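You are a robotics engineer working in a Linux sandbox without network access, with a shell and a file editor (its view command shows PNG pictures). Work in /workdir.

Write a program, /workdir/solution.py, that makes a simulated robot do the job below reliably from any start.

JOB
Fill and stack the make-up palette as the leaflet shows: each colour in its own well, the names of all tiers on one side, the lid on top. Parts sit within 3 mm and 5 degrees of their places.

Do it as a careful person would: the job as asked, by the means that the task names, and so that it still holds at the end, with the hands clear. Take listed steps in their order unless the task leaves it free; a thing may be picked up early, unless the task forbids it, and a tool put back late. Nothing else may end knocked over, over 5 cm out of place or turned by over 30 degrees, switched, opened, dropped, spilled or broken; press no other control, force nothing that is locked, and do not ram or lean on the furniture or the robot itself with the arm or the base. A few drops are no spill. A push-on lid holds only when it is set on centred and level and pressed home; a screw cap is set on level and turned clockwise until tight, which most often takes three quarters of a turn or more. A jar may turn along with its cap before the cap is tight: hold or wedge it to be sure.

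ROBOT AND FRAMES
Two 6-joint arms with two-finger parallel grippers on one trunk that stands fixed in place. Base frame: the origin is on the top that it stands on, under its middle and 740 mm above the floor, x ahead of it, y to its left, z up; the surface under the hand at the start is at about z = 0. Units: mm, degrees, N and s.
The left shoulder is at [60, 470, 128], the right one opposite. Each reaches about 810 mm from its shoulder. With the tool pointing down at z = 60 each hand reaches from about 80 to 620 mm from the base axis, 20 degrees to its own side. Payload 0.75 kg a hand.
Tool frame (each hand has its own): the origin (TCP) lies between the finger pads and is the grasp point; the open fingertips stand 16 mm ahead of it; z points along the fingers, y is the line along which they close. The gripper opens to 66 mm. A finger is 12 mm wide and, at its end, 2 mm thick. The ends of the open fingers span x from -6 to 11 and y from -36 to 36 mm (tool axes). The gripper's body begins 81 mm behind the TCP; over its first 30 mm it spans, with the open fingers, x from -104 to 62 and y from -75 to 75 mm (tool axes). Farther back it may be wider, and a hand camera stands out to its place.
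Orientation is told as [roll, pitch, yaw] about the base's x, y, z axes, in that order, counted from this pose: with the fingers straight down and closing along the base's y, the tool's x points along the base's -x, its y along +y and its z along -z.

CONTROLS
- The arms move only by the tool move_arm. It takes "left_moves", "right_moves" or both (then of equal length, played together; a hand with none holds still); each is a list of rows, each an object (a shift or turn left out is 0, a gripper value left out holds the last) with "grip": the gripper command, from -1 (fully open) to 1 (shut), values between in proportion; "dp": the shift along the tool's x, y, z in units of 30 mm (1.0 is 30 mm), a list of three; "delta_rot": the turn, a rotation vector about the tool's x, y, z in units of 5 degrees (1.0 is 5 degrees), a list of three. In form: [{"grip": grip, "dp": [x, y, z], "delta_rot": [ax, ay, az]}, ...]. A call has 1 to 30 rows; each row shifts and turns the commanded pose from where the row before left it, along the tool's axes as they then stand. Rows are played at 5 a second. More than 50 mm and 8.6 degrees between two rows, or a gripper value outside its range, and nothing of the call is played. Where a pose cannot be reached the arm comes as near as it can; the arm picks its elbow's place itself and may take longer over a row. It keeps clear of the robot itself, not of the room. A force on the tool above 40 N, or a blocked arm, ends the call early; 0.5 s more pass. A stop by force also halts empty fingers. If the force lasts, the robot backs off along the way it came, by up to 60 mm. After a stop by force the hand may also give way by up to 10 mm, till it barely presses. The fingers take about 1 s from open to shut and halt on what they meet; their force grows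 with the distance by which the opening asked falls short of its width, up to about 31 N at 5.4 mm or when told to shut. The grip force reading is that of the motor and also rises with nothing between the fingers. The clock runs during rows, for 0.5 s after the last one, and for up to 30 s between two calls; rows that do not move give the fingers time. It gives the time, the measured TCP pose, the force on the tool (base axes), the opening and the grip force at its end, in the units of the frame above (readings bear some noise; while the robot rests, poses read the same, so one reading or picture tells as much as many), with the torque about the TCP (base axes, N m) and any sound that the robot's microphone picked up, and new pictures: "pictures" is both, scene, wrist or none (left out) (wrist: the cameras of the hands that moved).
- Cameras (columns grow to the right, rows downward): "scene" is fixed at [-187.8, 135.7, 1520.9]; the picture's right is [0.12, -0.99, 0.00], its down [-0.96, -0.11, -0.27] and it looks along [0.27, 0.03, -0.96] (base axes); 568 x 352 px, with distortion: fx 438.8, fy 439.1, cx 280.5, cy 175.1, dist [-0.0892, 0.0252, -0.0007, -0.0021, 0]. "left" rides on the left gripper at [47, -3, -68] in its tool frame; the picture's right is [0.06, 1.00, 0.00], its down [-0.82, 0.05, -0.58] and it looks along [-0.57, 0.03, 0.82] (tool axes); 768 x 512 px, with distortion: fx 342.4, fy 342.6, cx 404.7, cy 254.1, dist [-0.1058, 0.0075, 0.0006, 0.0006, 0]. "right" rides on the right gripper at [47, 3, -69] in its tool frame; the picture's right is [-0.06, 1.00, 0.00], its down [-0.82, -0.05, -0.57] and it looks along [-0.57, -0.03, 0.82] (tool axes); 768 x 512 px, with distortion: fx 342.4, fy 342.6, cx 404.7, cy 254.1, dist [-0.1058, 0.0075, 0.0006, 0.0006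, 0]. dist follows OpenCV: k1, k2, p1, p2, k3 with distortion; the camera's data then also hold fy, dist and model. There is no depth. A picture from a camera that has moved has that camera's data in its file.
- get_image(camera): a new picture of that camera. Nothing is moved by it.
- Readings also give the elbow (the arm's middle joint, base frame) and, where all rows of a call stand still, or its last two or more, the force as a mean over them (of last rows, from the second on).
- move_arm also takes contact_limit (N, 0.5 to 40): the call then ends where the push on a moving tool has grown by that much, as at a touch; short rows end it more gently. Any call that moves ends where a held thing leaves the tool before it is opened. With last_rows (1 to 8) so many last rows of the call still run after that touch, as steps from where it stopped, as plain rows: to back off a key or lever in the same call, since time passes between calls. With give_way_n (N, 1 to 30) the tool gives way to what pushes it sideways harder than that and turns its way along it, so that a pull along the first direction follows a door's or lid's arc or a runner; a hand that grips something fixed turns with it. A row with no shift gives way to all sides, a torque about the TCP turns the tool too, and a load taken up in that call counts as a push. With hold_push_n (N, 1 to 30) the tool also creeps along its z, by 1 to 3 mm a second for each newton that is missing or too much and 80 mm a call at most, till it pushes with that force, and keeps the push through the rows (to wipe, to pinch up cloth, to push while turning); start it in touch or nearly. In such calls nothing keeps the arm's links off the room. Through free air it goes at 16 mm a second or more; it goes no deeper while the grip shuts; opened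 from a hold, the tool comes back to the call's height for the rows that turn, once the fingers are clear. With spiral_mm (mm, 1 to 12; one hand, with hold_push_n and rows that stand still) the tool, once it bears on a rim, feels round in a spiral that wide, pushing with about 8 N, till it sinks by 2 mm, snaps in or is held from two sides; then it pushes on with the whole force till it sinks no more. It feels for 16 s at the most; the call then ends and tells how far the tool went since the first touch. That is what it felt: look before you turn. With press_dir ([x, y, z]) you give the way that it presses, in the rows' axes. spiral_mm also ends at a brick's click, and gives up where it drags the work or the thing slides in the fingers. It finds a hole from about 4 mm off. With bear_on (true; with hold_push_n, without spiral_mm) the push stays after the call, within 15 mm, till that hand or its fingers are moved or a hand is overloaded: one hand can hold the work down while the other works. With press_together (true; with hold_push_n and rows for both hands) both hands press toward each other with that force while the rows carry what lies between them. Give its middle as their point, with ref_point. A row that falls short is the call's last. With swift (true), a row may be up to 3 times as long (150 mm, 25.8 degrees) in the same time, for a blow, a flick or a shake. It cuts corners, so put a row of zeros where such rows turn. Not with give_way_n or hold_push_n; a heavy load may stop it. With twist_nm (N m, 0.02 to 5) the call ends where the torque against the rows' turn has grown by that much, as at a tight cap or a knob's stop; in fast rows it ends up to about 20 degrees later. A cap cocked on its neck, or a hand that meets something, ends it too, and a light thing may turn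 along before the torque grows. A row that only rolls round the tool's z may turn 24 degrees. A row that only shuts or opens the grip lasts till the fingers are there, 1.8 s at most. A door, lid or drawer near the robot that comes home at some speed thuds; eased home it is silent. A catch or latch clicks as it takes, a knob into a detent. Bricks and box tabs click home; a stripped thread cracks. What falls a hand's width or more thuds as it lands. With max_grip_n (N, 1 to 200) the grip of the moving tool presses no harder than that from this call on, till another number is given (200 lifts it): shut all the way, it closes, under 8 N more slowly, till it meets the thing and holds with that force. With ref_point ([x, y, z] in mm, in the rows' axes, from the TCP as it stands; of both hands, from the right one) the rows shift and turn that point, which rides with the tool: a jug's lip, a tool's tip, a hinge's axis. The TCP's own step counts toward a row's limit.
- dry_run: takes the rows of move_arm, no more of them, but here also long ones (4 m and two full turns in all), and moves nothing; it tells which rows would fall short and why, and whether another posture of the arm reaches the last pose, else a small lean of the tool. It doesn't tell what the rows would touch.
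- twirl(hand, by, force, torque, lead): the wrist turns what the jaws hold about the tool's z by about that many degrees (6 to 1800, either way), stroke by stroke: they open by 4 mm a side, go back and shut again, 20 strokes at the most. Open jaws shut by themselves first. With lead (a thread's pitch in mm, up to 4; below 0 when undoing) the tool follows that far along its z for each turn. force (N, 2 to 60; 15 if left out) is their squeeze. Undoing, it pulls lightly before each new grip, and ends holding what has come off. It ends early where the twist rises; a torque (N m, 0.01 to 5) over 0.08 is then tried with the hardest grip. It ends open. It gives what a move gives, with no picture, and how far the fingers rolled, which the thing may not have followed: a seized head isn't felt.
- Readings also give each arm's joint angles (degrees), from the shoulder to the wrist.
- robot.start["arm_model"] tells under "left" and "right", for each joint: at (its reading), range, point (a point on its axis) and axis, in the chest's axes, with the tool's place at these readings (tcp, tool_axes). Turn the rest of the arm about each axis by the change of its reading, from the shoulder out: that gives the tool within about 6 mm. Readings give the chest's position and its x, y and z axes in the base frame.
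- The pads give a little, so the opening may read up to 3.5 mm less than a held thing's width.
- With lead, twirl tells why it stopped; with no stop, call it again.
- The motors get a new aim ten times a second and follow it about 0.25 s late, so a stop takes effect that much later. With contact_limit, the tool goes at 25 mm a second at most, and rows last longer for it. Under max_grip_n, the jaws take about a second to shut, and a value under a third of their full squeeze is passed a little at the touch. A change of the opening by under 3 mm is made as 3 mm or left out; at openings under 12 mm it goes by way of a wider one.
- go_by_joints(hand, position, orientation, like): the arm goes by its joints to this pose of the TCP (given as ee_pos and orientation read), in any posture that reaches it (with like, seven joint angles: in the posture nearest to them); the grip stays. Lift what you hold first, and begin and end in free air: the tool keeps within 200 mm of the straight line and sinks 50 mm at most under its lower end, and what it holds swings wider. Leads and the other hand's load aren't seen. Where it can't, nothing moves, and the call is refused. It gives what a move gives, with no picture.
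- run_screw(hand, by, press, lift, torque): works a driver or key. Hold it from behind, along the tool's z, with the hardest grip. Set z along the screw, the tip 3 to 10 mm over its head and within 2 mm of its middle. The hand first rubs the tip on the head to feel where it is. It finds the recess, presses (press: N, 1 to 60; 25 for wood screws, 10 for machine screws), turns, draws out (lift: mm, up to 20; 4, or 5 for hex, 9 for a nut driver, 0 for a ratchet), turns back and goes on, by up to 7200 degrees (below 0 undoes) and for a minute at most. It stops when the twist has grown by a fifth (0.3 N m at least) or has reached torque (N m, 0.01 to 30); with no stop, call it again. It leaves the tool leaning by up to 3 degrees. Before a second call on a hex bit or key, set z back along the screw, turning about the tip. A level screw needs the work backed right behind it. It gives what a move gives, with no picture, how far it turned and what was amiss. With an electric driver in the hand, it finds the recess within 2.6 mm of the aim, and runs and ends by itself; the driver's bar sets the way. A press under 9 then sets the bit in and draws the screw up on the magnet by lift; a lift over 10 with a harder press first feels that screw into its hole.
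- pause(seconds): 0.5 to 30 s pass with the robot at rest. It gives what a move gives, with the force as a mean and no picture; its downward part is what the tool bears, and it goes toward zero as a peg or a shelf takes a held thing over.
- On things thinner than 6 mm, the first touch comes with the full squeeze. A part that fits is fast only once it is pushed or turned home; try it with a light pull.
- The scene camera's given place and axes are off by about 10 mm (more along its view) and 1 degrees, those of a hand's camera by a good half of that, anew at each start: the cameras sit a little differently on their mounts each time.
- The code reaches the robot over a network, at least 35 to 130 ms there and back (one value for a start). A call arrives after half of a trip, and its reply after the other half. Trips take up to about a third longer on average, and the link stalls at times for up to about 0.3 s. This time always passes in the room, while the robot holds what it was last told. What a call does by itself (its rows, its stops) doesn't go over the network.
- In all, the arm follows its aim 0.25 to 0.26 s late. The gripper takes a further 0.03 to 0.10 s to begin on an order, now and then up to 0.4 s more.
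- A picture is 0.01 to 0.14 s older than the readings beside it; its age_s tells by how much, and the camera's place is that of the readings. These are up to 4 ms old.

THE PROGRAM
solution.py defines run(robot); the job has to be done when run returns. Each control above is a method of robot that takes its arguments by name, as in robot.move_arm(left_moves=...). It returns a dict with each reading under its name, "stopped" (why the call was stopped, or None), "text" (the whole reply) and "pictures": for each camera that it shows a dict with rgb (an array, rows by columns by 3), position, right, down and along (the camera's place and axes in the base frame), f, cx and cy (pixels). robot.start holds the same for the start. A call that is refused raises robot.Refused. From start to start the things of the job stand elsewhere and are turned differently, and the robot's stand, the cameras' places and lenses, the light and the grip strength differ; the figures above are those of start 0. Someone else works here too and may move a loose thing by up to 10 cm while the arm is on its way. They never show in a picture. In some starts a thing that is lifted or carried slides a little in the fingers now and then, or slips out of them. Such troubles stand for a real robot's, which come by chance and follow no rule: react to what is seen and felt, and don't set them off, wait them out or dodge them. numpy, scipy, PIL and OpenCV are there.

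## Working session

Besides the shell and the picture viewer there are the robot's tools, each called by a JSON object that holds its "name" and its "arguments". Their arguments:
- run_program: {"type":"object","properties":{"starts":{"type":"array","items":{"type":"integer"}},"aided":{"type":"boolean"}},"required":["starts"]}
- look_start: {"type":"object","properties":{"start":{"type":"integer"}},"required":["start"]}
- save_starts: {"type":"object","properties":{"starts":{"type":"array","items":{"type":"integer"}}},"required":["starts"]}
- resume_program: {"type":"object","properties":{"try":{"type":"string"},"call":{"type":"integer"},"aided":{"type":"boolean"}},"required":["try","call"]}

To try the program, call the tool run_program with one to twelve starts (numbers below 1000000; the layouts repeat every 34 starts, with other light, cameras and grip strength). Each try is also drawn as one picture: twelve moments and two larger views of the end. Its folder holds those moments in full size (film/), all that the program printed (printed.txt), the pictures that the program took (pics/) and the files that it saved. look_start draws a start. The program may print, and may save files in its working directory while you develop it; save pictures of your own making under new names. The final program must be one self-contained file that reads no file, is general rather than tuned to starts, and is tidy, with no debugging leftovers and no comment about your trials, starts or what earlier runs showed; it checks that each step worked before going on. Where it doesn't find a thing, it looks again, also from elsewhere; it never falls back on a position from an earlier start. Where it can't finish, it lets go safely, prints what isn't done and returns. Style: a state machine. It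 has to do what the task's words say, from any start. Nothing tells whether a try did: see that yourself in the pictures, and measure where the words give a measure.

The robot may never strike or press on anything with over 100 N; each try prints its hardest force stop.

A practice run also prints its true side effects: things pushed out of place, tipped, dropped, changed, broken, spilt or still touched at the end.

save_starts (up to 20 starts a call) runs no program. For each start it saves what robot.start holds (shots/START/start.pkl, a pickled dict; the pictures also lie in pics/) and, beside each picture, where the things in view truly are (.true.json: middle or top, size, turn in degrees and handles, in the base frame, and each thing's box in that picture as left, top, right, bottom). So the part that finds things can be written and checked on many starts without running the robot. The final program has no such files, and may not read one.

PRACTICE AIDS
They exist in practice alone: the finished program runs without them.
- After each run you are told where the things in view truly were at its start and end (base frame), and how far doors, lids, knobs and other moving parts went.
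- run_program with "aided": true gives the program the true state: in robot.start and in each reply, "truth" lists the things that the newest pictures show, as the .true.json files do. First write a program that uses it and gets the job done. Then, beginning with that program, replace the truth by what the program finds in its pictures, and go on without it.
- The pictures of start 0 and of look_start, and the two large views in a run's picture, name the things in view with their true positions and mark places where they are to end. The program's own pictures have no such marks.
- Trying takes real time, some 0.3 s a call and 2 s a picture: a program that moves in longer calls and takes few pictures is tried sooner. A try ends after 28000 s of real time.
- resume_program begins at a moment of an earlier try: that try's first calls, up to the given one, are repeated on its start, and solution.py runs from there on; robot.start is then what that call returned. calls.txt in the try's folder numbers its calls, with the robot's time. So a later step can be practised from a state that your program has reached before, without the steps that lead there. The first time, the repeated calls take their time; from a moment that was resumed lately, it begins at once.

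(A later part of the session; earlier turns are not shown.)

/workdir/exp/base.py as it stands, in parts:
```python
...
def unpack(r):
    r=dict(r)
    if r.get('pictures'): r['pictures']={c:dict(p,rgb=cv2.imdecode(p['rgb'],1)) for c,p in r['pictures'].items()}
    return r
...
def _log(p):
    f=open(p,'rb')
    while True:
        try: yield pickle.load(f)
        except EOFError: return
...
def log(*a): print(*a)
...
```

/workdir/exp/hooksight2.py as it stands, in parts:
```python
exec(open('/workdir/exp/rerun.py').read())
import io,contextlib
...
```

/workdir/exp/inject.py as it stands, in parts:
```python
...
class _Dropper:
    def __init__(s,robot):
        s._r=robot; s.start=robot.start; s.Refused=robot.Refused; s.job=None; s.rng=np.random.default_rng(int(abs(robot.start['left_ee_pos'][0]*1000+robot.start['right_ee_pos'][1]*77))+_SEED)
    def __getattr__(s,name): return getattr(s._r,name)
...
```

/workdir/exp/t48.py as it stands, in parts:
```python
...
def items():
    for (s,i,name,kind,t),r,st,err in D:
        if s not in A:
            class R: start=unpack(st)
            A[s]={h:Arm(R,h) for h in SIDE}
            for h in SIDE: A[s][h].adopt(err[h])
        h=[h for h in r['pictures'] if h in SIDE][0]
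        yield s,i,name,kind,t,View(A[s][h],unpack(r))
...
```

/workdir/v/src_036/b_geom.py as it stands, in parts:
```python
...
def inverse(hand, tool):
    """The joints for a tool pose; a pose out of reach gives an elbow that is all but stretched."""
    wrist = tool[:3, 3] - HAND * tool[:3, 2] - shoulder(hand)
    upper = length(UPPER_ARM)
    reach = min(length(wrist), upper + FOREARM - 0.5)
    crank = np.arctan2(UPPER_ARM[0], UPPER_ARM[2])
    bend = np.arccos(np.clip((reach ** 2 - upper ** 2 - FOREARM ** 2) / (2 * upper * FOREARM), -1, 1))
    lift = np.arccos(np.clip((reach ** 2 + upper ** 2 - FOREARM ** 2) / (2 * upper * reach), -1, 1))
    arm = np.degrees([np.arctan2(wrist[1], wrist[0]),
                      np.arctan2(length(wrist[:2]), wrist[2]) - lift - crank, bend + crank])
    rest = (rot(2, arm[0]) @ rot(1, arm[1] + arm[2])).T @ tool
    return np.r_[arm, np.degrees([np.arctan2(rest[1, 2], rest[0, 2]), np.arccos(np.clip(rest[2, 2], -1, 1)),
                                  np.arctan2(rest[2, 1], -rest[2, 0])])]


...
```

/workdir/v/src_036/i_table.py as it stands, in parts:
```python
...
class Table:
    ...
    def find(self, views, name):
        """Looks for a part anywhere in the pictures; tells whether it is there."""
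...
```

```bash
cd /workdir; cat exp/base.py | head -70; cat exp/devtail.py; grep -n "^ *3\(6[6-9]\|[789][0-9]\)\b" runs/036_start119/calls.txt | cut -c1-160 | head -40
```

```text
import sys,time,glob; sys.path.insert(0,'/workdir')
from common import load,truth,pickle,montage,bgr,json
for f in sorted(glob.glob('/workdir/src/[a-y]_*.py')): exec(compile(open(f).read(),f,'exec'))
np.set_printoptions(precision=2,suppress=True,linewidth=200)
def tname(n): return n.replace(' eyeshadow','').replace('palette base','base').replace('palette ','').replace('blush pan','blush')
def tpose(t): return level(t['centre'][0],t['centre'][1],t['foot_top_z'][0],t['yaw'])
class FakeArm:
    def __init__(s,h,start):
        s.hand=h; s.offsets=np.zeros(6); s.mount=inv(read_tool(start,h))@read_camera(start['pictures'][h]); s.mount[:3,3]=47,-3*SIDE[h],-68
import __main__
for _n in ("View","Build"): setattr(__main__,_n,globals()[_n])
def show(v,g=0.8): return (255*(np.ascontiguousarray(v.rgb[...,::-1])/255.)**g).astype(np.uint8)
def calviews(k):
    V=pickle.load(open(f'/workdir/v/cal{k}.pkl','rb'))
    for v in V: v.rgb=v.rgb.astype(np.float32); v.tint=v.tint.astype(np.float32); v.update()
    return V
def readlog(run):
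    f=open(glob.glob(f'/workdir/runs/{run}*/log.pk')[0],'rb'); L=[]
    while True:
        try: L.append(pickle.load(f))
        except EOFError: return L
def unpack(r):
    r=dict(r)
    if r.get('pictures'): r['pictures']={c:dict(p,rgb=cv2.imdecode(p['rgb'],1)) for c,p in r['pictures'].items()}
    return r
import os
def surveyed(s,run='015',redo=False):
    L=readlog(f'{run}_start{s}'+'/'*0) if False else [x for x in _log(f'/workdir/runs/{run}_start{s}/log.pk')]
    class R: start=unpack(L[0][2])
    arms={h:Arm(R,h) for h in SIDE}; views=[]; T=dict(truth(s%34)); T={tname(n):t for n,t in T.items()}
    for n,k,r in L[1:]:
        for t in r.get('truth',[]): T[tname(t['name'])]=t
        for h in r.get('pictures') or (): 
            if h in SIDE: views.append(View(arms[h],unpack(r)))
    f=f'/workdir/v/err{s}.pkl'
    if os.path.exists(f) and not redo:
        for h,e in pickle.load(open(f,'rb')).items(): arms[h].adopt(e)
        for v in views: v.update()
    else:
        fingers=[]
        for a in arms.values():
            V=[v for v in views if v.arm is a]; F=max((FingerOutline(v) for v in V[:4]),key=lambda f:f.quality); e=a.errors; e[6:12]=F.change; a.adopt(e); fingers.append(F)
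        for v in views: v.update()
        e=calibrate(list(arms.values()),fingers,views)
        for (h,a),F in zip(arms.items(),fingers): print(s,h,len(e[h]),np.percentile(e[h],[50,90,100]),'F',F.quality.round(2),np.sqrt((F.misfit(a.errors[6:12])**2).mean()).round(2),a.errors)
        pickle.dump({h:a.errors for h,a in arms.items()},open(f,'wb'))
    return arms,views,T
def _log(p):
    f=open(p,'rb')
    while True:
        try: yield pickle.load(f)
        except EOFError: return
STARTS=[3,6,7,8,10,11,12,13]
def top(views,T,z,hx,hy,s=4):
    X,Y=np.meshgrid(np.arange(-hx,hx,1/s),np.arange(hy,-hy,-1/s)); P=carry(T,np.stack([X,Y,X*0+z],-1))
    return [(sample(v.rgb,v.project(P))[...,::-1]*(0.3+0.7*v.shows(v.project(P))[...,None])).astype(np.uint8) for v in views]
def log(*a): print(*a)
def replay(run):
    L=list(_log(f'/workdir/runs/{run}/log.pk'))
    class R: start=unpack(L[0][2])
    arms={h:Arm(R,h) for h in SIDE}
    f=f'/workdir/v/err_{run}.pkl'
    if os.path.exists(f):
        for h,e in pickle.load(open(f,'rb')).items(): arms[h].adopt(e)
    else:
        views=[]
        for n,k,r in L[1:]:
            views+=[View(arms[h],unpack(r)) for h in (r.get('pictures') or ()) if h in SIDE]
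            if len(views)==32: break
        calibrate(list(arms.values()),views)

# ===== development harness =====
import pickle as _pickle, sys as _sys, time as _time, traceback as _tb
class _Rec:
    def __init__(s,robot):
        s._r=robot; s.start=robot.start; s.Refused=robot.Refused; s.f=open('log.pk','wb'); s.n=0; s.put('start',{},robot.start)
    def put(s,name,k,r):
        d=dict(r); s.last=r
        if d.get('pictures'): d['pictures']={c:dict(p,rgb=cv2.imencode('.png',p['rgb'])[1]) for c,p in d['pictures'].items()}
        _pickle.dump((name,k,d),s.f); s.f.flush()
    def __getattr__(s,name):
        def call(**k):
            try: r=getattr(s._r,name)(**k)
            except s.Refused as e: s.put(name,k,{'refused':str(e)}); s.n+=1; print('  REFUSED',name,e); raise
            s.n+=1; s.put(name,k,r)
            if r.get('stopped'): print('  STOPPED',s.n,r['stopped'])
            return r
        return call
def _tname(n): return n.replace(' eyeshadow','').replace('palette base','base').replace('palette ','').replace('blush pan','blush')
def _truth(r): return {_tname(t['name']):t for t in r.get('truth',[])}
def log(*a): print(*a)
def _true(job):
    T=[(_tname(t['name']),t) for t in REC.last.get('truth',[])]; n=job.name
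    if not T: return ''
    tier=place_of(n)[0]; tp=lambda t: level(*t['centre'][:2],t['foot_top_z'][0],t['yaw'])
    own=[t for k,t in T if k==n or ('applicator' in k and 'applicator' in n) or ('lid' in k and n=='lid')]; under=[t for k,t in T if k==tier]
    if not own or not under: return 'TRUE?'
    d,t=min(((inv(tp(under[0])@place_of(n)[1])@tp(t),t) for t in own),key=lambda e:length(e[0][:3,3])); return f'TRUE {d[:3,3].round(1)} yaw {yaw_of(d):.0f} tilt {t["tilt"]}'
_run=run
def run(robot):
    np.set_printoptions(precision=2,suppress=True,linewidth=200)
    old=_sys.stdout; _sys.stdout=open('out.txt','w',buffering=1); t0=_time.time(); rec=_Rec(robot); globals()['REC']=rec
    try: _run(rec)
    except Exception: _tb.print_exc(file=_sys.stdout); print(_tb.format_exc()[-600:],file=old)
    _sys.stdout=old; print('calls',rec.n,'real',round(_time.time()-t0)); print(open('out.txt').read()[-200:])
366:366 953.5 s go_by_joints
367:367 956.5 s move_arm
368:368 958.7 s move_arm
369:369 962.9 s move_arm
370:370 967.6 s move_arm
371:371 971.9 s move_arm
372:372 976.7 s move_arm
373:373 982.2 s move_arm
374:374 988.8 s move_arm
375:375 989.7 s move_arm
376:376 997.0 s move_arm
377:377 1000.4 s move_arm
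378:378 1003.6 s move_arm
379:379 1007.0 s move_arm
380:380 1011.6 s move_arm
381:381 1015.5 s move_arm
382:382 1019.9 s move_arm
383:383 1023.6 s move_arm
384:384 1026.9 s move_arm
385:385 1030.8 s move_arm
386:386 1034.9 s move_arm
387:387 1039.1 s move_arm
388:388 1042.8 s move_arm
389:389 1043.6 s go_by_joints
390:390 1044.6 s move_arm
391:391 1045.3 s go_by_joints
392:392 1046.3 s move_arm
393:393 1047.1 s go_by_joints
394:394 1048.2 s move_arm
395:395 1049.0 s go_by_joints
396:396 1049.7 s move_arm
397:397 1050.5 s go_by_joints
398:398 1051.4 s move_arm
399:399 1052.2 s go_by_joints
```

```bash
cd /workdir; cat > /tmp/a.py <<'E'
import sys; sys.path.insert(0,'/workdir/exp')
from base import *
from base import _log
L=list(_log('/workdir/runs/036_start119/log.pk'))
for i in range(385,394):
    n,k,r=L[i]
    print(i,n,{a:(len(b) if 'moves' in a else b) for a,b in k.items()})
    print('   ',r.get('left_ee_pos'),r.get('left_joint angles'),r.get('right_ee_pos'),r.get('right_joint angles'))
    t=r['text']; j=t.find('out of reach')
    if j>=0: print('   TEXT',t[max(0,j-200):j+300].replace('\n',' | '))
E
timeout 300 python3 /tmp/a.py | cut -c1-620; cat src/b_geom.py | sed -n 60,128p
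```

```text
385 move_arm {'left_moves': 15, 'pictures': 'wrist'}
    [349.9, 282.0, 140.5] [31.4, 0.8, 0.0, 106.1, 2.8, 74.7, -89.7] [320.2, -520.3, 260.3] [-8.5, -18.6, 0.0, 103.1, -3.2, 93.9, 5.1]
386 move_arm {'left_moves': 14, 'pictures': 'wrist'}
    [391.3, 40.5, 207.0] [59.4, 49.0, 0.0, 18.3, -21.0, 112.5, -72.5] [320.3, -520.3, 260.2] [-8.5, -18.5, 0.0, 103.1, -3.2, 93.9, 5.1]
387 move_arm {'left_moves': 15, 'pictures': 'wrist'}
    [564.3, 261.1, 247.6] [28.0, 45.7, 0.0, 15.5, -16.4, 110.8, -120.6] [320.3, -520.3, 260.2] [-8.5, -18.5, 0.0, 103.1, -3.2, 93.9, 5.1]
388 move_arm {'left_moves': 18, 'pictures': 'wrist'}
    [504.3, 488.4, 315.8] [6.7, 31.9, 0.0, 28.4, -25.9, 126.2, -122.1] [320.3, -520.3, 260.1] [-8.5, -18.5, 0.0, 103.1, -3.2, 93.9, 5.1]
   TEXT , 1.0, -6.5] | left_wrist_torque: [0.02, -0.16, -0.05] | left_width: 66.0 | left_grasp_force: 0.2 | left_joint angles: [6.7, 31.9, 0.0, 28.4, -25.9, 126.2, -122.1] | left_elbow: [267.9, 445.9, 350.8] | left hand out of reach, approached as far as the arm can: row 11 (row 11: joint 5 at its end (1 is at the shoulder); short by 6.0 mm and 0.0 degrees) | right_ee_pos: [320.3, -520.3, 260.1] | right_orientation: [-3.1, -1.8, -13.8] | right_contact_force: [-0.5, -0.3, 0.5] | right_wrist_torque: [0.03, -0.02, -0.02] | righ
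389 go_by_joints {'hand': 'left', 'position': [500.59490606954864, 488.82765900626566, 325.8089724945527], 'orientation': [-13.93611218521532, 17.114647982272185, -116.40797591260494], 'like': [6.7, 31.9, 0.0, 28.4, -25.9, 126.2, -122.1]}
    [505.3, 488.6, 311.5] [6.7, 31.8, 0.0, 29.5, -25.6, 125.6, -121.8] [320.3, -520.3, 260.1] [-8.5, -18.5, 0.0, 103.1, -3.2, 93.9, 5.1]
390 move_arm {'left_moves': 8, 'pictures': 'none'}
    [505.4, 488.5, 311.6] [6.7, 31.9, 0.0, 29.3, -25.7, 125.7, -121.8] [320.3, -520.3, 260.1] [-8.5, -18.5, 0.0, 103.1, -3.2, 93.9, 5.1]
   TEXT 1.2, 0.3, 0.9] | left_wrist_torque: [0.01, 0.04, 0.05] | left_width: 66.0 | left_grasp_force: 0.1 | left_joint angles: [6.7, 31.9, 0.0, 29.3, -25.7, 125.7, -121.8] | left_elbow: [268.0, 446.1, 351.0] | left hand out of reach, approached as far as the arm can: row 2 (row 2: joint 5 at its end (1 is at the shoulder); short by 13.0 mm and 0.0 degrees) | right_ee_pos: [320.3, -520.3, 260.1] | right_orientation: [-3.1, -1.8, -13.8] | right_contact_force: [-0.5, 0.4, 0.9] | right_wrist_torque: [-0.02, 0.0, 0.0] | right_wid
391 go_by_joints {'hand': 'left', 'position': [501.78491187421105, 488.92007014827334, 321.7097521467542], 'orientation': [-14.330491114710197, 17.020680951791842, -116.50813546376136], 'like': [6.7, 31.9, 0.0, 29.3, -25.7, 125.7, -121.8]}
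    [505.0, 488.5, 311.5] [6.7, 31.9, 0.0, 29.4, -25.6, 125.7, -121.9] [320.3, -520.3, 260.1] [-8.5, -18.5, 0.0, 103.1, -3.2, 93.9, 5.1]
392 move_arm {'left_moves': 8, 'pictures': 'none'}
    [505.0, 488.4, 310.9] [6.7, 31.8, 0.0, 29.6, -25.6, 125.7, -121.9] [320.3, -520.3, 260.1] [-8.5, -18.5, 0.0, 103.1, -3.2, 93.9, 5.1]
   TEXT .4, -0.7, 4.4] | left_wrist_torque: [0.03, 0.13, 0.08] | left_width: 66.0 | left_grasp_force: 0.1 | left_joint angles: [6.7, 31.8, 0.0, 29.6, -25.6, 125.7, -121.9] | left_elbow: [267.1, 446.0, 352.1] | left hand out of reach, approached as far as the arm can: row 2 (row 2: joint 5 at its end (1 is at the shoulder); short by 14.0 mm and 0.0 degrees) | right_ee_pos: [320.3, -520.3, 260.1] | right_orientation: [-3.1, -1.8, -13.8] | right_contact_force: [-0.6, 0.4, 0.0] | right_wrist_torque: [0.03, 0.02, -0.01] | right_w
393 go_by_joints {'hand': 'left', 'position': [501.40052148221855, 488.8167579028994, 321.0127277197855], 'orientation': [-14.531680497472188, 16.824047101483913, -116.6132073419964], 'like': [6.7, 31.8, 0.0, 29.6, -25.6, 125.7, -121.9]}
    [505.0, 488.4, 310.8] [6.7, 31.8, 0.0, 29.6, -25.6, 125.7, -121.9] [320.3, -520.3, 260.1] [-8.5, -18.5, 0.0, 103.1, -3.2, 93.9, 5.1]
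    return length(pose[:2, 3] - other[:2, 3])


def solve(residuals, x, spread, rounds=6, width=1.0):
    """Robust least squares; spread tells how far each unknown may be expected to lie from zero."""
    x, spread = np.array(x, float), np.asarray(spread, float)
    for _ in range(rounds):
        r = residuals(x)
        slopes = np.array([(residuals(x + d) - r) / 1e-3 for d in np.eye(len(x)) * 1e-3])
        weighted = slopes / (1 + (r / width) ** 2)
        step = np.linalg.solve(weighted @ slopes.T + np.diag(spread ** -2), weighted @ r + x / spread ** 2)
        x -= step
        if np.abs(step).max() < 0.005:
            break
    return x


# -------------------------------------------------------------------------------------- kinematics

SIDE = {"left": 1, "right": -1}
UPPER_ARM, FOREARM, HAND = (60.0, 0.0, 300.0), 300.0, 199.7
TIP = 16.0                                      # the fingertips stand this far ahead of the TCP
FULL_OPENING = 66.0
POINTING_DOWN = np.diag([-1.0, 1.0, -1.0, 1.0])


def shoulder(hand):
    return np.array([60.0, 470.0 * SIDE[hand], 128.1])


def forward(hand, joints):
    """The tool's pose for the joints: heading, shoulder, elbow, roll, pitch and spin."""
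    return (shift(*shoulder(hand)) @ rot(2, joints[0]) @ rot(1, joints[1]) @ shift(*UPPER_ARM)
            @ rot(1, joints[2]) @ shift(z=FOREARM)
            @ rot(2, joints[3]) @ rot(1, joints[4]) @ rot(2, joints[5]) @ shift(z=HAND))


def inverse(hand, tool):
    """The joints for a tool pose; a pose out of reach gives an elbow that is all but stretched."""
    wrist = tool[:3, 3] - HAND * tool[:3, 2] - shoulder(hand)
    upper = length(UPPER_ARM)
    reach = min(length(wrist), upper + FOREARM - 0.5)
    crank = np.arctan2(UPPER_ARM[0], UPPER_ARM[2])
    bend = np.arccos(np.clip((reach ** 2 - upper ** 2 - FOREARM ** 2) / (2 * upper * FOREARM), -1, 1))
    lift = np.arccos(np.clip((reach ** 2 + upper ** 2 - FOREARM ** 2) / (2 * upper * reach), -1, 1))
    arm = np.degrees([np.arctan2(wrist[1], wrist[0]),
                      np.arctan2(length(wrist[:2]), wrist[2]) - lift - crank, bend + crank])
    rest = (rot(2, arm[0]) @ rot(1, arm[1] + arm[2])).T @ tool
    return np.r_[arm, np.degrees([np.arctan2(rest[1, 2], rest[0, 2]), np.arccos(np.clip(rest[2, 2], -1, 1)),
                                  np.arctan2(rest[2, 1], -rest[2, 0])])]


def tool_pose(position, yaw, pitch=0.0, roll=0.0):
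    """A tool pointing down, then leaning by pitch about its closing line and by roll across it."""
    return level(*position, yaw) @ rot(1, pitch) @ rot(0, roll) @ POINTING_DOWN


def read_tool(reply, hand):
    pose = shift(*reply[hand + "_ee_pos"])
    pose[:3, :3] = Rotation.from_euler("xyz", reply[hand + "_orientation"], degrees=True).as_matrix()
    return pose @ POINTING_DOWN


def read_camera(picture):
    pose = shift(*picture["position"])
    axes = np.transpose([picture["right"], picture["down"], picture["along"]])
    pose[:3, :3] = Rotation.from_matrix(axes).as_matrix()
    return pose
```

```bash
cd /workdir; awk '/INJECT orange blush/{f=1} f' runs/036_start126/out.txt | cut -c1-170 | grep -v "^CHOOSE" | head -70
```

```text
  INJECT orange blush 126 z 64
orange blush: align ended early (the held thing left the tool (forced))
RECOVER orange blush [call 126]
  opening 0.0
orange blush: the orange blush is not where it was
SEARCH orange blush [call 128]
  found orange blush [325.77  66.96   0.  ] 167.5
PREPARE orange blush [call 136]
  plan left turn 0 180 lean (0, 0) cost 0.0 spot False
APPROACH orange blush [call 136]
  sight orange blush [324.76  67.15   0.16] 166.1 moved [1.03 0.03 0.16] tilt 0.0 q 0.44 False
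orange blush: the orange blush is not where it was
SEARCH orange blush [call 137]
  found orange blush [321.34  66.43   0.  ] 166.6
PREPARE orange blush [call 139]
  plan left turn 180 0 lean (0, 0) cost 1.0 spot False
APPROACH orange blush [call 139]
  sight orange blush [324.29  68.02  -0.08] 167.9 moved [-2.5  -2.23 -0.08] tilt 0.0 q 0.47 False
orange blush: the orange blush is not where it was
SEARCH orange blush [call 140]
  found orange blush [321.33  66.36   0.  ] 166.7
PREPARE orange blush [call 146]
  plan left turn 0 180 lean (0, 0) cost 5.4 spot False
APPROACH orange blush [call 146]
  sight orange blush [321.1   67.49  -0.15] 169.9 moved [ 0.48 -1.05 -0.15] tilt 0.0 q 0.47 False
orange blush: the orange blush is not where it was
SEARCH orange blush [call 147]
  found orange blush [321.59  66.18   0.  ] 166.6
PREPARE orange blush [call 155]
  plan left turn 180 0 lean (0, 0) cost 5.5 spot False
APPROACH orange blush [call 155]
  sight orange blush [324.28  67.87   0.1 ] 168.0 moved [-2.22 -2.27  0.1 ] tilt 0.0 q 0.47 False
orange blush: the orange blush is not where it was
SEARCH orange blush [call 156]
  found orange blush [321.92  66.32   0.  ] 166.0
PREPARE orange blush [call 164]
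  plan left turn 0 180 lean (0, 0) cost 10.2 spot False
APPROACH orange blush [call 164]
  sight orange blush [321.23  67.87  -0.03] 169.7 moved [ 1.05 -1.34 -0.03] tilt 0.0 q 0.47 False
orange blush: the orange blush is not where it was
SEARCH orange blush [call 165]
  found orange blush [321.69  66.48   0.  ] 165.9
PREPARE orange blush [call 167]
  plan left turn 180 0 lean (0, 0) cost 11.1 spot False
APPROACH orange blush [call 167]
  sight orange blush [324.01  68.13  -0.03] 167.6 moved [-1.85 -2.16 -0.03] tilt 0.0 q 0.47 False
orange blush: the orange blush is not where it was
SEARCH orange blush [call 168]
  found orange blush [321.58  66.25   0.  ] 165.9
PREPARE orange blush [call 174]
  plan left turn 0 0 lean (-28, 0) cost 11.0 spot False
APPROACH orange blush [call 174]
  sight orange blush [324.36  66.93  -0.46] 169.8 moved [-2.54 -1.34 -0.46] tilt 0.0 q 0.42 False
orange blush: the orange blush is not where it was
SEARCH orange blush [call 175]
  found orange blush [321.48  66.52   0.  ] 165.6
PREPARE orange blush [call 183]
  plan left turn 180 -180 lean (-28, 0) cost 11.7 spot False
APPROACH orange blush [call 183]
  sight orange blush [324.22  67.32  -0.5 ] 168.2 moved [-2.46 -1.46 -0.5 ] tilt 0.0 q 0.36 False
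orange blush: the orange blush is not where it was
FINISH orange blush [call 184]
Not in place: orange blush, pink tier, cream pan, yellow pan, orange pan, red pan, brown pan, teal tier, silver pan, green pan, blue pan, purple pan, black pan, white tie
```

```bash
cd /workdir; awk '/INJECT white tier 435/{f=1} f' runs/036_start129/out.txt | cut -c1-170 | grep -v "^CHOOSE" | head -50; echo; awk '/INJECT lid 518/{f=1} f' runs/036_start128/out.txt | cut -c1-170 | grep -v "^CHOOSE" | head -20
```

```text
  INJECT white tier 435 z 100
white tier: align ended early (the held thing left the tool (forced))
RECOVER white tier [call 435]
  opening 0.0
white tier: the white tier is not where it was
SEARCH white tier [call 437]
  found white tier [ 558.24 -184.97   -0.02] 88.2
MAKE_ROOM white tier [call 446]
PREPARE white tier [call 446]
  plan right turn 180 0 lean (0, 0) cost inf spot False
white tier: it cannot be gripped where it is thought to be
SEARCH white tier [call 446]
  found white tier [ 410.88 -121.72    1.  ] 71.9
MAKE_ROOM white tier [call 450]
PREPARE white tier [call 450]
  plan right turn 180 0 lean (0, 0) cost 0.0 spot False
APPROACH white tier [call 450]
  sight white tier [ 413.51 -121.48   -0.87] -108.0 moved [-1.04  2.42 -1.87] tilt 0.0 q 0.46 False
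white tier: the white tier is not where it was
SEARCH white tier [call 451]
  found white tier [ 417.41 -124.03   -0.32] 71.9
MAKE_ROOM white tier [call 454]
PREPARE white tier [call 454]
  plan right turn 0 0 lean (0, 0) cost 0.4 spot False
APPROACH white tier [call 454]
  sight white tier [ 414.5  -124.87   -1.15] -107.9 moved [ 1.71 -2.5  -0.83] tilt 0.0 q 0.46 False
white tier: the white tier is not where it was
SEARCH white tier [call 455]
  found white tier [ 411.38 -122.17    0.85] 72.3
MAKE_ROOM white tier [call 460]
PREPARE white tier [call 460]
  plan right turn 180 0 lean (0, 0) cost 5.0 spot False
APPROACH white tier [call 460]
  sight white tier [ 413.56 -121.52   -0.94] -107.9 moved [-1.29  1.88 -1.79] tilt 0.0 q 0.45 False
white tier: the white tier is not where it was
SEARCH white tier [call 461]
  found white tier [ 413.85 -122.78    4.49] 72.0
MAKE_ROOM white tier [call 464]
PREPARE white tier [call 464]
  plan right turn 0 0 lean (0, 0) cost 5.4 spot False
APPROACH white tier [call 464]
  sight white tier [ 415.55 -117.83    5.04] -108.0 moved [-5.24  0.1   0.52] tilt 0.5 q 0.48 False
white tier: the white tier is not where it was
SEARCH white tier [call 467]
  found white tier [ 413.86 -123.06    4.43] 72.0
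MAKE_ROOM white tier [call 470]
PREPARE white tier [call 470]
  plan right turn 180 0 lean (0, 0) cost 10.0 spot False
APPROACH white tier [call 470]
  sight white tier [ 412.53 -127.11    4.95] -108.0 moved [ 4.26 -0.02  0.51] tilt 0.9 q 0.49 False

  INJECT lid 518 z 112
lid: align ended early (the held thing left the tool (forced))
RECOVER lid [call 518]
  opening 0.0
lid: the lid is not where it was
SEARCH lid [call 520]
lid: it is nowhere to be seen
FINISH lid [call 559]
Not in place: lid
```

```bash
cd /workdir; sed -n 70,120p exp/base.py; cat > /tmp/a.py <<'E'
import sys; sys.path.insert(0,'/workdir/exp')
from base import *
from base import _log
ims=[]
for run,calls in (('036_start126',(136,137,140)),('036_start129',(450,451,460)),('036_start128',(521,522,523))):
    L=list(_log(f'/workdir/runs/{run}/log.pk'))
    for c in calls:
        r=L[c][2]
        while not r.get('pictures'): c+=1; r=L[c][2]
        p=list(unpack(r)['pictures'].values())[0]['rgb'][...,::-1]
        ims.append(cv2.resize(p,(576,384),interpolation=cv2.INTER_AREA))
    for t in r['truth']:
        if any(w in t['name'] for w in ('orange blush','white','lid')): print(run,t['name'],t['centre'],t['yaw'],t['tilt'],t['foot_top_z'])
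cv2.imwrite('/workdir/v/a.png',np.vstack([np.hstack(ims[i:i+3]) for i in (0,3,6)]))
E
rm -f v/a.png; timeout 300 python3 /tmp/a.py
```

```text
        calibrate(list(arms.values()),views)
        pickle.dump({h:a.errors for h,a in arms.items()},open(f,'wb'))
    return L,arms
def viewat(L,arms,i):
    r=L[i][2]; h=[h for h in r['pictures'] if h in SIDE][0]; return View(arms[h],unpack(r))
def truthat(L,i): return {tname(t['name']):t for t in L[i][2].get('truth',[])}
def crop(v,centre,half=70,scale=3,g=0.8,marks=()):
    c=v.project(np.array(centre,float)); M=np.float32([[scale,0,half*scale-c[0]*scale],[0,scale,half*scale-c[1]*scale]])
    im=cv2.warpAffine(show(v,g),M,(2*half*scale,)*2,flags=cv2.INTER_CUBIC)
    for P,col in marks:
        for q in v.project(P): cv2.circle(im,tuple(np.int32(np.round(M@np.r_[q,1]))),1,col,-1)
    return im
def grid(ims,n):
    ims=list(ims)+[ims[0]*0]*(-len(ims)%n); return np.vstack([np.hstack(ims[j:j+n]) for j in range(0,len(ims),n)])
Arm.clears=lambda s,t: True
036_start126 orange blush pan [320.0, 64.0, 16.0] -14.0 29 [0.0, 33.0]
036_start126 white palette tier [96.0, -164.0, 11.0] 81.0 0 [0.0, 21.0]
036_start129 orange blush pan [304.0, -108.0, 21.0] -94.0 0 [16.0, 27.0]
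036_start129 white palette tier [414.0, -115.0, 11.0] -107.0 180 [0.0, 21.0]
036_start128 orange blush pan [339.0, -3.0, 21.0] -86.0 0 [16.0, 27.0]
036_start128 white palette tier [335.0, 57.0, 59.0] -86.0 0 [48.0, 69.0]
```

View /workdir/v/a.png

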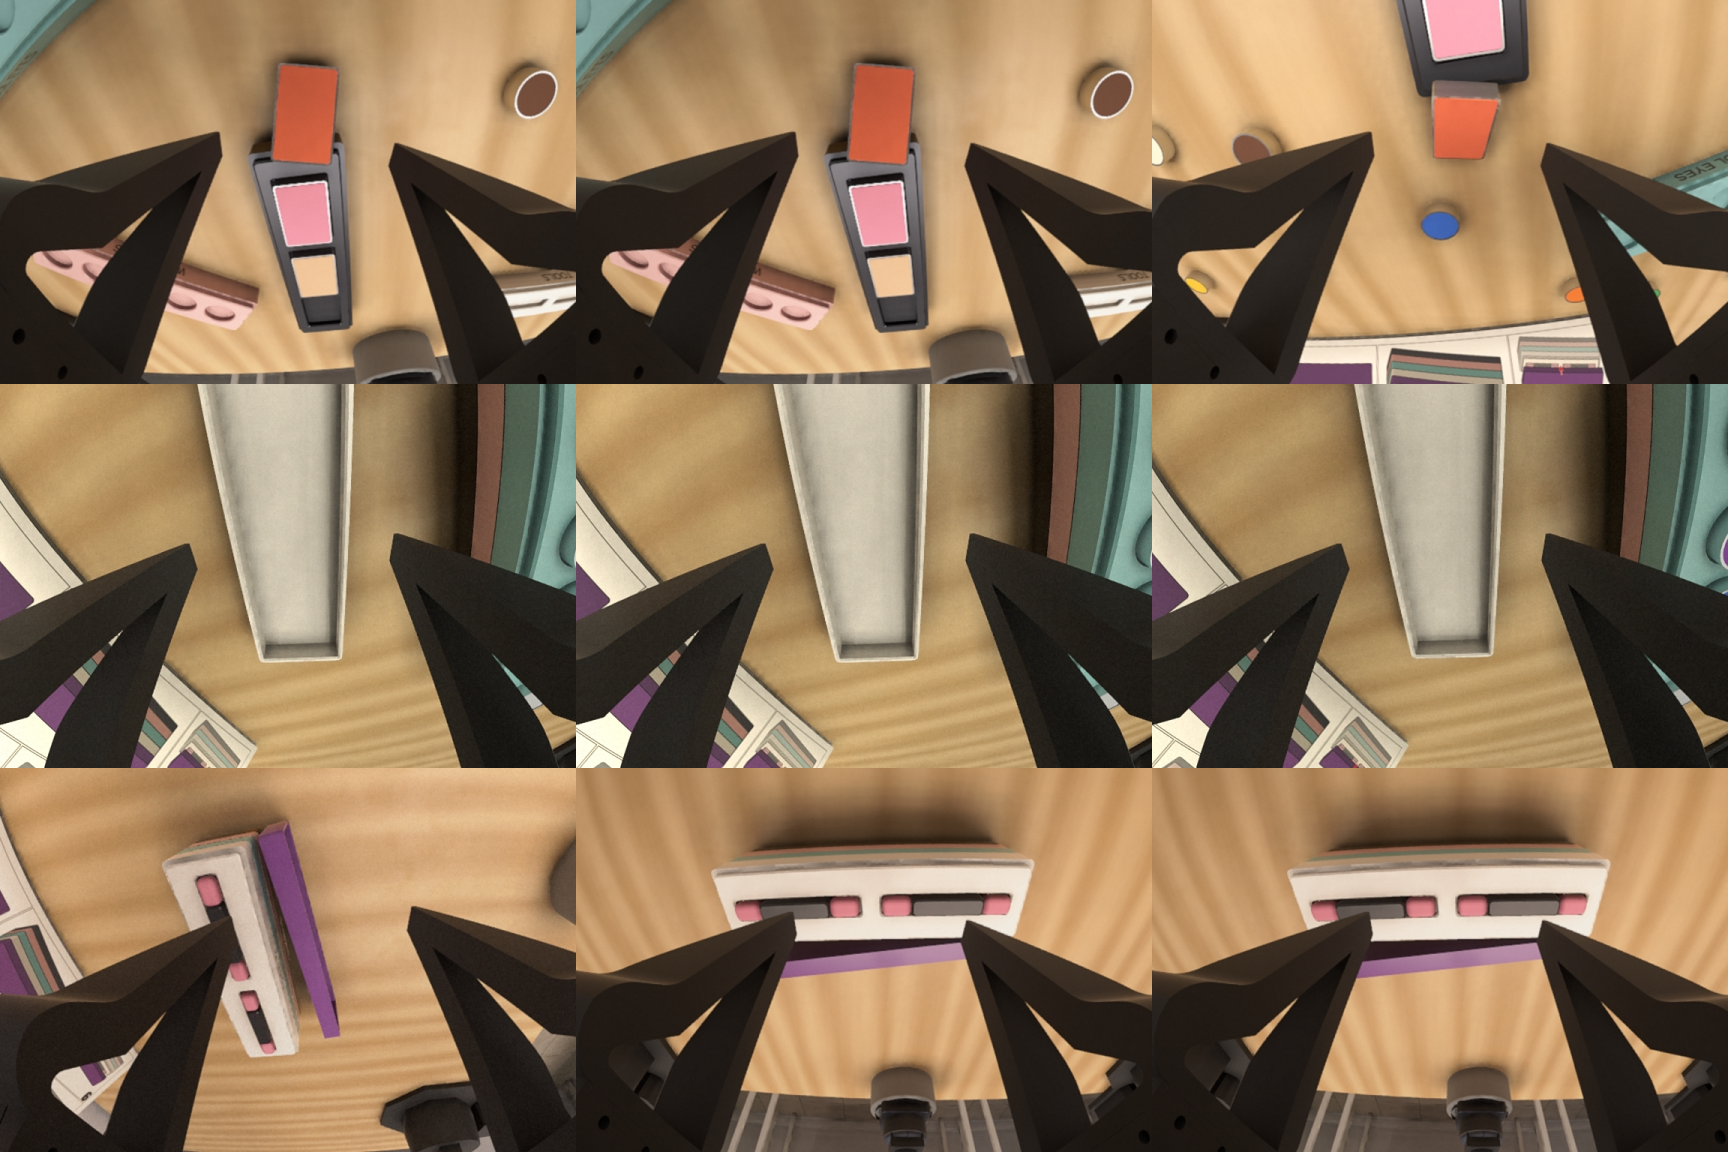

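```bash
cd /workdir; cat src/a_head.py src/c_parts.py src/d_view.py; sed -n 1,60p src/b_geom.py
```

```text
"""Fill and stack the make-up palette with two arms and their wrist cameras.

Lengths are in mm and angles in degrees. A pose is a 4x4 matrix. A part's own frame has its
origin in the middle of its underside, z up and x along its length; a tier's name is on its -y side.
"""
import itertools
import re
from collections import Counter
from contextlib import suppress
from copy import copy
from dataclasses import dataclass
from functools import lru_cache

import cv2
import numpy as np
from scipy.spatial.transform import Rotation


# ------------------------------------------------------------------------------------------- parts

@lru_cache(maxsize=None)
def ring(a, b, radius, z, centre=0.0, step=4.0):
    """Points round a rounded rectangle of half sizes a and b, with their outward normals."""
    points, normals = [], []
    for k in range(4):
        along, out = (b, a) if k % 2 == 0 else (a, b)
        quarter = rot(2, 90 * k)
        for t in np.linspace(-1, 1, 2 * int(np.ceil((along - radius) / step)) + 1)[1::2]:
            points.append(carry(quarter, [out, t * (along - radius), z]))
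            normals.append(quarter[:3, 0])
        for t in np.linspace(0, 90, 2 * int(1.6 * radius / step) + 1)[1::2]:
            normals.append((quarter @ rot(2, t))[:3, 0])
            points.append(carry(quarter, [out - radius, along - radius, z]) + radius * normals[-1])
    return np.array(points) + [centre, 0, 0], np.array(normals)


@dataclass(frozen=True)
class Shape:
    size: tuple                 # length, width, height
    face: tuple                 # length and width of the coloured top face
    step: int                   # the turn from one way of gripping it to the next
    symmetry: int               # the turn after which it is right in its place again
    force: float                # how hard it is gripped, in N
    wells: tuple = ()           # middles of its wells along x
    well: tuple = ()            # half length, half width and corner radius of a well's mouth

    def outline(self, margin=0.0, z=0.0):
        a, b = np.array(self.size[:2]) / 2 + margin
        return ring(a, b, b if self is ROUND else max(margin, 1.0), z)[0]

    def border(self, step):
        """Points round a pan's coloured face, with their outward normals."""
        a, b = np.array(self.face) / 2
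        return ring(a, b, b if self is ROUND else 1.0, self.size[2], step=step)


ROUND = Shape((27.0, 27.0, 11.0), (24.8, 24.8), 15, 15, 12.0)
BLUSH = Shape((48.0, 30.0, 11.0), (46.0, 28.0), 90, 180, 12.0)
APPLICATOR = Shape((80.0, 11.7, 10.0), (45.6, 11.2), 180, 180, 12.0)
BASE = Shape((200.0, 54.0, 21.0), (194.0, 48.0), 180, 180, 20.0, (-60.0, 0.0, 60.0), (24.5, 15.5, 1.5))
EYES = Shape((200.0, 54.0, 21.0), (194.0, 48.0), 180, 360, 20.0, (-73.0, -36.5, 0.0, 36.5, 73.0), (14.0, 14.0, 14.0))
TOOLS = Shape((200.0, 54.0, 21.0), (194.0, 48.0), 180, 360, 20.0, (-47.0, 47.0), (40.6, 6.6, 1.5))
LID = Shape((200.0, 54.0, 17.0), (200.0, 54.0), 180, 180, 20.0)
PANS, SLABS = (ROUND, BLUSH), (BASE, EYES, TOOLS, LID)
SHOULDER = 16.0                                 # height of a tier's ledge and of its wells' floors
DEPTH = 5.0                                     # depth of a well
CHAMFER = 0.8
GRIP_HEIGHT = 8.3                               # how far above its underside a part is gripped
RAISED = 3.0                                    # a part higher than this lies on another

# The parts in the leaflet's order; a tier's wells are filled from the left, facing its name.
# Colours are logarithms relative to the table: brightness, red over green, green over blue.
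# The glossy parts range from one colour in the shade to another in glare.
PALETTE = {
    "base": (BASE, ((-1.5, -0.16, -0.37), (-0.4, -0.17, -0.35))),
    "pink blush": (BLUSH, (0.14, 0.25, -0.44)),
    "beige blush": (BLUSH, (0.13, 0.01, -0.10)),
    "orange blush": (BLUSH, (-0.17, 0.46, 0.00)),
    "pink tier": (EYES, ((-0.2, 0.13, -0.26), (0.3, -0.02, -0.27))),
    "cream pan": (ROUND, (0.35, -0.15, -0.18)),
    "yellow pan": (ROUND, (-0.13, 0.01, 0.81)),
    "orange pan": (ROUND, (-0.28, 0.42, 0.44)),
    "red pan": (ROUND, (-0.61, 0.98, -0.42)),
    "brown pan": (ROUND, (-0.68, 0.17, -0.09)),
    "teal tier": (EYES, ((-0.25, -0.49, -0.29), (0.2, -0.41, -0.29))),
    "silver pan": (ROUND, ((0.05, -0.17, -0.33), (0.7, -0.17, -0.33))),
    "green pan": (ROUND, (-0.35, -0.78, 0.26)),
    "blue pan": (ROUND, (-0.26, -0.66, -0.89)),
    "purple pan": (ROUND, (-0.21, 0.35, -1.04)),
    "black pan": (ROUND, (-0.93, -0.16, -0.34)),
    "white tier": (TOOLS, ((0.2, -0.14, -0.24), (0.5, -0.2, -0.29))),
    "first applicator": (APPLICATOR, ((-1.15, -0.14, -0.33), (-0.25, -0.11, -0.28))),
    "second applicator": (APPLICATOR, ((-1.15, -0.14, -0.33), (-0.25, -0.11, -0.28))),
    "lid": (LID, ((-0.4, 0.28, -0.85), (0.13, 0.0, -0.53))),
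}
SPONGE = (0.07, 0.26, -0.41)                    # the colour of an applicator's tips


def shape_of(name):
    return PALETTE[name][0]


def alike(name):
    """The other parts that have this one's outline."""
    return [other for other in PALETTE if other != name and shape_of(other).size[:2] == shape_of(name).size[:2]]


def place_of(name):
    """The tier that a part goes on, and the part's pose on it."""
    before = list(PALETTE)[:list(PALETTE).index(name)]
    tier = [other for other in before if shape_of(other) in SLABS][-1]
    along = 0.0 if shape_of(name) in SLABS else shape_of(tier).wells[len(before) - before.index(tier) - 1]
    return tier, shift(along, 0, SHOULDER)

# ---------------------------------------------------------------------------------------- pictures

# The outline of the +y finger as the hand's camera sees it, with the gripper shut (tool frame).
FINGER_EDGE = np.array([[18.1, 22.3, -32.1], [8.7, 0.25, 16.6], [-1.3, -0.15, 15.65], [-18.75, 4.75, -32.1]])
TO_TINT = np.float32([[1 / 3, 1, 0], [1 / 3, -1, 1], [1 / 3, 0, -1]])
CLIPPED = 249


def sample(image, pixels):
    """An image's values at pixels of any array shape."""
    count = pixels.size // 2
    flat = np.zeros((count // 256 + 1, 256, 2), np.float32)
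    flat.reshape(-1, 2)[:count] = np.clip(pixels.reshape(-1, 2), -50, 2000)
    values = cv2.remap(image, flat, None, cv2.INTER_LINEAR).reshape((-1,) + image.shape[2:])
    return values[:count].reshape(pixels.shape[:-1] + image.shape[2:])


def wood_in(rgb):
    """The logarithms of the table's red, green and blue in a picture."""
    logs = np.log(rgb + 4)
    tint, clipped = logs @ TO_TINT, rgb.max(2) > CLIPPED
    wood = np.all((tint > (4.2, -0.1, 0.22)) & (tint < (5.6, 0.4, 0.6)), 2) & (clipped | (tint[..., 1] > 0.08))
    if np.mean(wood & ~clipped) < 0.02:
        return np.float32([5.3, 5.08, 4.72])
    return np.median((logs - logs[..., 2:])[wood & ~clipped], 0) + np.median(logs[wood, 2])


class View:
    """A picture of a hand's camera, with the joints as they were read."""

    def __init__(self, arm, reply):
        picture = reply["pictures"][arm.hand]
        self.arm, self.opening = arm, reply[arm.hand + "_width"]
        self.joints = inverse(arm.hand, read_tool(reply, arm.hand))
        self.focal = np.array([picture["f"], picture["fy"]])
        self.centre, self.bend = np.array([picture["cx"], picture["cy"]]), np.array(picture["dist"])
        self.rgb = cv2.GaussianBlur(picture["rgb"].astype(np.float32), (0, 0), 0.7)
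        self.wood = wood_in(self.rgb[::4, ::4])
        self.update()

    def update(self):
        """Takes over the arm's present calibration."""
        self.tool = self.arm.true_pose(self.joints)
        self.camera = self.tool @ self.arm.mount
        self.free = self._beside_fingers()

    def moved_to(self, tool):
        """A stand-in that tells what would be in sight from another pose of the tool."""
        view = copy(self)
        view.tool, view.camera = tool, tool @ self.arm.mount
        return view

    def pixels(self, seen):
        """Where points given in the camera's frame lie in the picture."""
        x = seen[..., :2] / np.maximum(seen[..., 2:], 1.0)
        r2 = np.minimum((x * x).sum(-1, keepdims=True), 3.5)
        k1, k2, p1, p2 = self.bend[:4]
        skew = 2 * x * (x @ [p2, p1])[..., None] + r2 * [p2, p1]
        return (x * (1 + k1 * r2 + k2 * r2 * r2) + skew) * self.focal + self.centre

    def project(self, points):
        return self.pixels(carry(inv(self.camera), points))

    def rays(self, pixels):
        """The directions of pixels in the camera's frame."""
        rays = np.ones(np.shape(pixels)[:-1] + (3,))
        rays[..., :2] = (pixels - self.centre) / self.focal
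        for _ in range(12):
            rays[..., :2] += 1.2 * (pixels - self.pixels(rays)) / self.focal
        return rays

    def on_plane(self, pixels, z):
        rays = self.rays(pixels) @ self.camera[:3, :3].T
        return self.camera[:3, 3] + rays * (z - self.camera[2, 3]) / np.minimum(rays[..., 2:], -0.05)

    def shows(self, pixels, screens=()):
        """Which pixels are hidden neither by the gripper nor by screens, the shapes and poses of parts."""
        free = self.free.copy() if screens else self.free
        for shape, pose in screens:
            corners = self.project(carry(pose, np.vstack([shape.outline(1.0), shape.outline(1.0, shape.size[2] + 0.5)])))
            cv2.fillConvexPoly(free, cv2.convexHull(np.int32(corners)), 0)
        return sample(free, pixels) > 0.99

    def slopes(self):
        """How steeply the colour changes at each pixel."""
        root = np.sqrt(self.rgb + 8)
        return np.sqrt((cv2.Sobel(root, -1, 1, 0) ** 2 + cv2.Sobel(root, -1, 0, 1) ** 2).sum(2)) / 8

    def colours(self, points):
        """The colours of those points that are in sight."""
        pixels = self.project(points)
        return sample(self.rgb, pixels[self.shows(pixels)])

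    def tint(self, rgb, expected):
        """Colours relative to the table; clipped channels are filled in as the expected tint would have them."""
        logs, like = np.log(rgb + 4) - self.wood, np.float32(expected) @ np.linalg.inv(TO_TINT)
        clipped = rgb > CLIPPED
        light = np.maximum((logs - like).max(-1), np.where(clipped.all(-1), 0, -9))
        return np.where(clipped, like + light[..., None], logs) @ TO_TINT

    def gap(self, rgb, colour):
        """How unlike a part's colour these are; 1 is about as far as light and shade take them."""
        shade, glare = np.float32(colour).reshape(-1, 3)[[0, -1]]
        leeway = np.float32([0.4, 0.08, 0.11]) + np.float32([0, 0.17, 0.17]) * np.abs(shade + glare) / 2
        gap, span = (self.tint(rgb, glare) - shade) / leeway, (glare - shade) / leeway
        return length(gap - np.clip(gap @ span / (span @ span + 1e-6), 0, 1)[..., None] * span)

    def is_wood(self, rgb):
        return np.all(np.abs(self.tint(rgb, (0, 0, 0)) - (-0.12, 0.015, 0.01)) < (0.53, 0.075, 0.13), -1) & (rgb[..., 2] < CLIPPED)

    def finger_edges(self):
        return [(FINGER_EDGE + [0, self.opening / 2, 0]) * [1, side, 1] for side in (-1, 1)]

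    def _beside_fingers(self):
        """1 where the picture shows the room, 0 where it shows the gripper."""
        free = np.ones(self.rgb.shape[:2], np.float32)
        for side, (root, tip, heel, foot) in zip((-1, 1), self.finger_edges()):
            hump = np.array([28.5, side * (self.opening / 2 + 14), -41.0])
            corners = [hump + [0, side * 30, 0], hump, root, tip, heel, foot + 0.5 * (foot - heel)]
            line = np.concatenate([np.linspace(a, b, 6) for a, b in zip(corners, corners[1:])])
            line = self.pixels(carry(inv(self.arm.mount), line))
            rim = self.centre[0] + side * 600
            outline = np.int32(np.round([[rim, line[0, 1]], *line, [line[-1, 0], 900], [rim, 900]]))
            cv2.fillPoly(free, [outline], 0)
            cv2.polylines(free, [outline], True, 0, 7)
        free[:2], free[-2:], free[:, :2], free[:, -2:] = 0, 0, 0, 0
        return free

# ---------------------------------------------------------------------------------------- geometry

def rot(axis, angle):
    """The pose that turns by angle about axis 0, 1 or 2."""
    c, s = np.cos(np.radians(angle)), np.sin(np.radians(angle))
    i, j = (axis + 1) % 3, (axis + 2) % 3
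    pose = np.eye(4)
    pose[i, i], pose[i, j], pose[j, i], pose[j, j] = c, -s, s, c
    return pose


def shift(x=0.0, y=0.0, z=0.0):
    pose = np.eye(4)
    pose[:3, 3] = x, y, z
    return pose


def level(x, y, z, yaw):
    return shift(x, y, z) @ rot(2, yaw)


def nudge(change):
    """The pose of a shift (three numbers) and a rotation vector (three numbers)."""
    pose = shift(*change[:3])
    pose[:3, :3] = cv2.Rodrigues(np.radians(np.asarray(change[3:], float)))[0]
    return pose


def inv(pose):
    return np.linalg.inv(pose)


def carry(pose, points):
    return np.asarray(points, float) @ pose[:3, :3].T + pose[:3, 3]


def turn_of(pose):
    return Rotation.from_matrix(pose[:3, :3]).as_rotvec(degrees=True)


def yaw_of(pose):
    return np.degrees(np.arctan2(pose[1, 0], pose[0, 0]))


def tilt_of(pose):
    return np.degrees(np.arccos(min(abs(pose[2, 2]), 1.0)))


def wrap(angle, period=360.0):
    return (angle + period / 2) % period - period / 2


def length(vectors):
    return np.linalg.norm(vectors, axis=-1)


def apart(pose, other):
    """The level distance between two poses."""
    return length(pose[:2, 3] - other[:2, 3])
```

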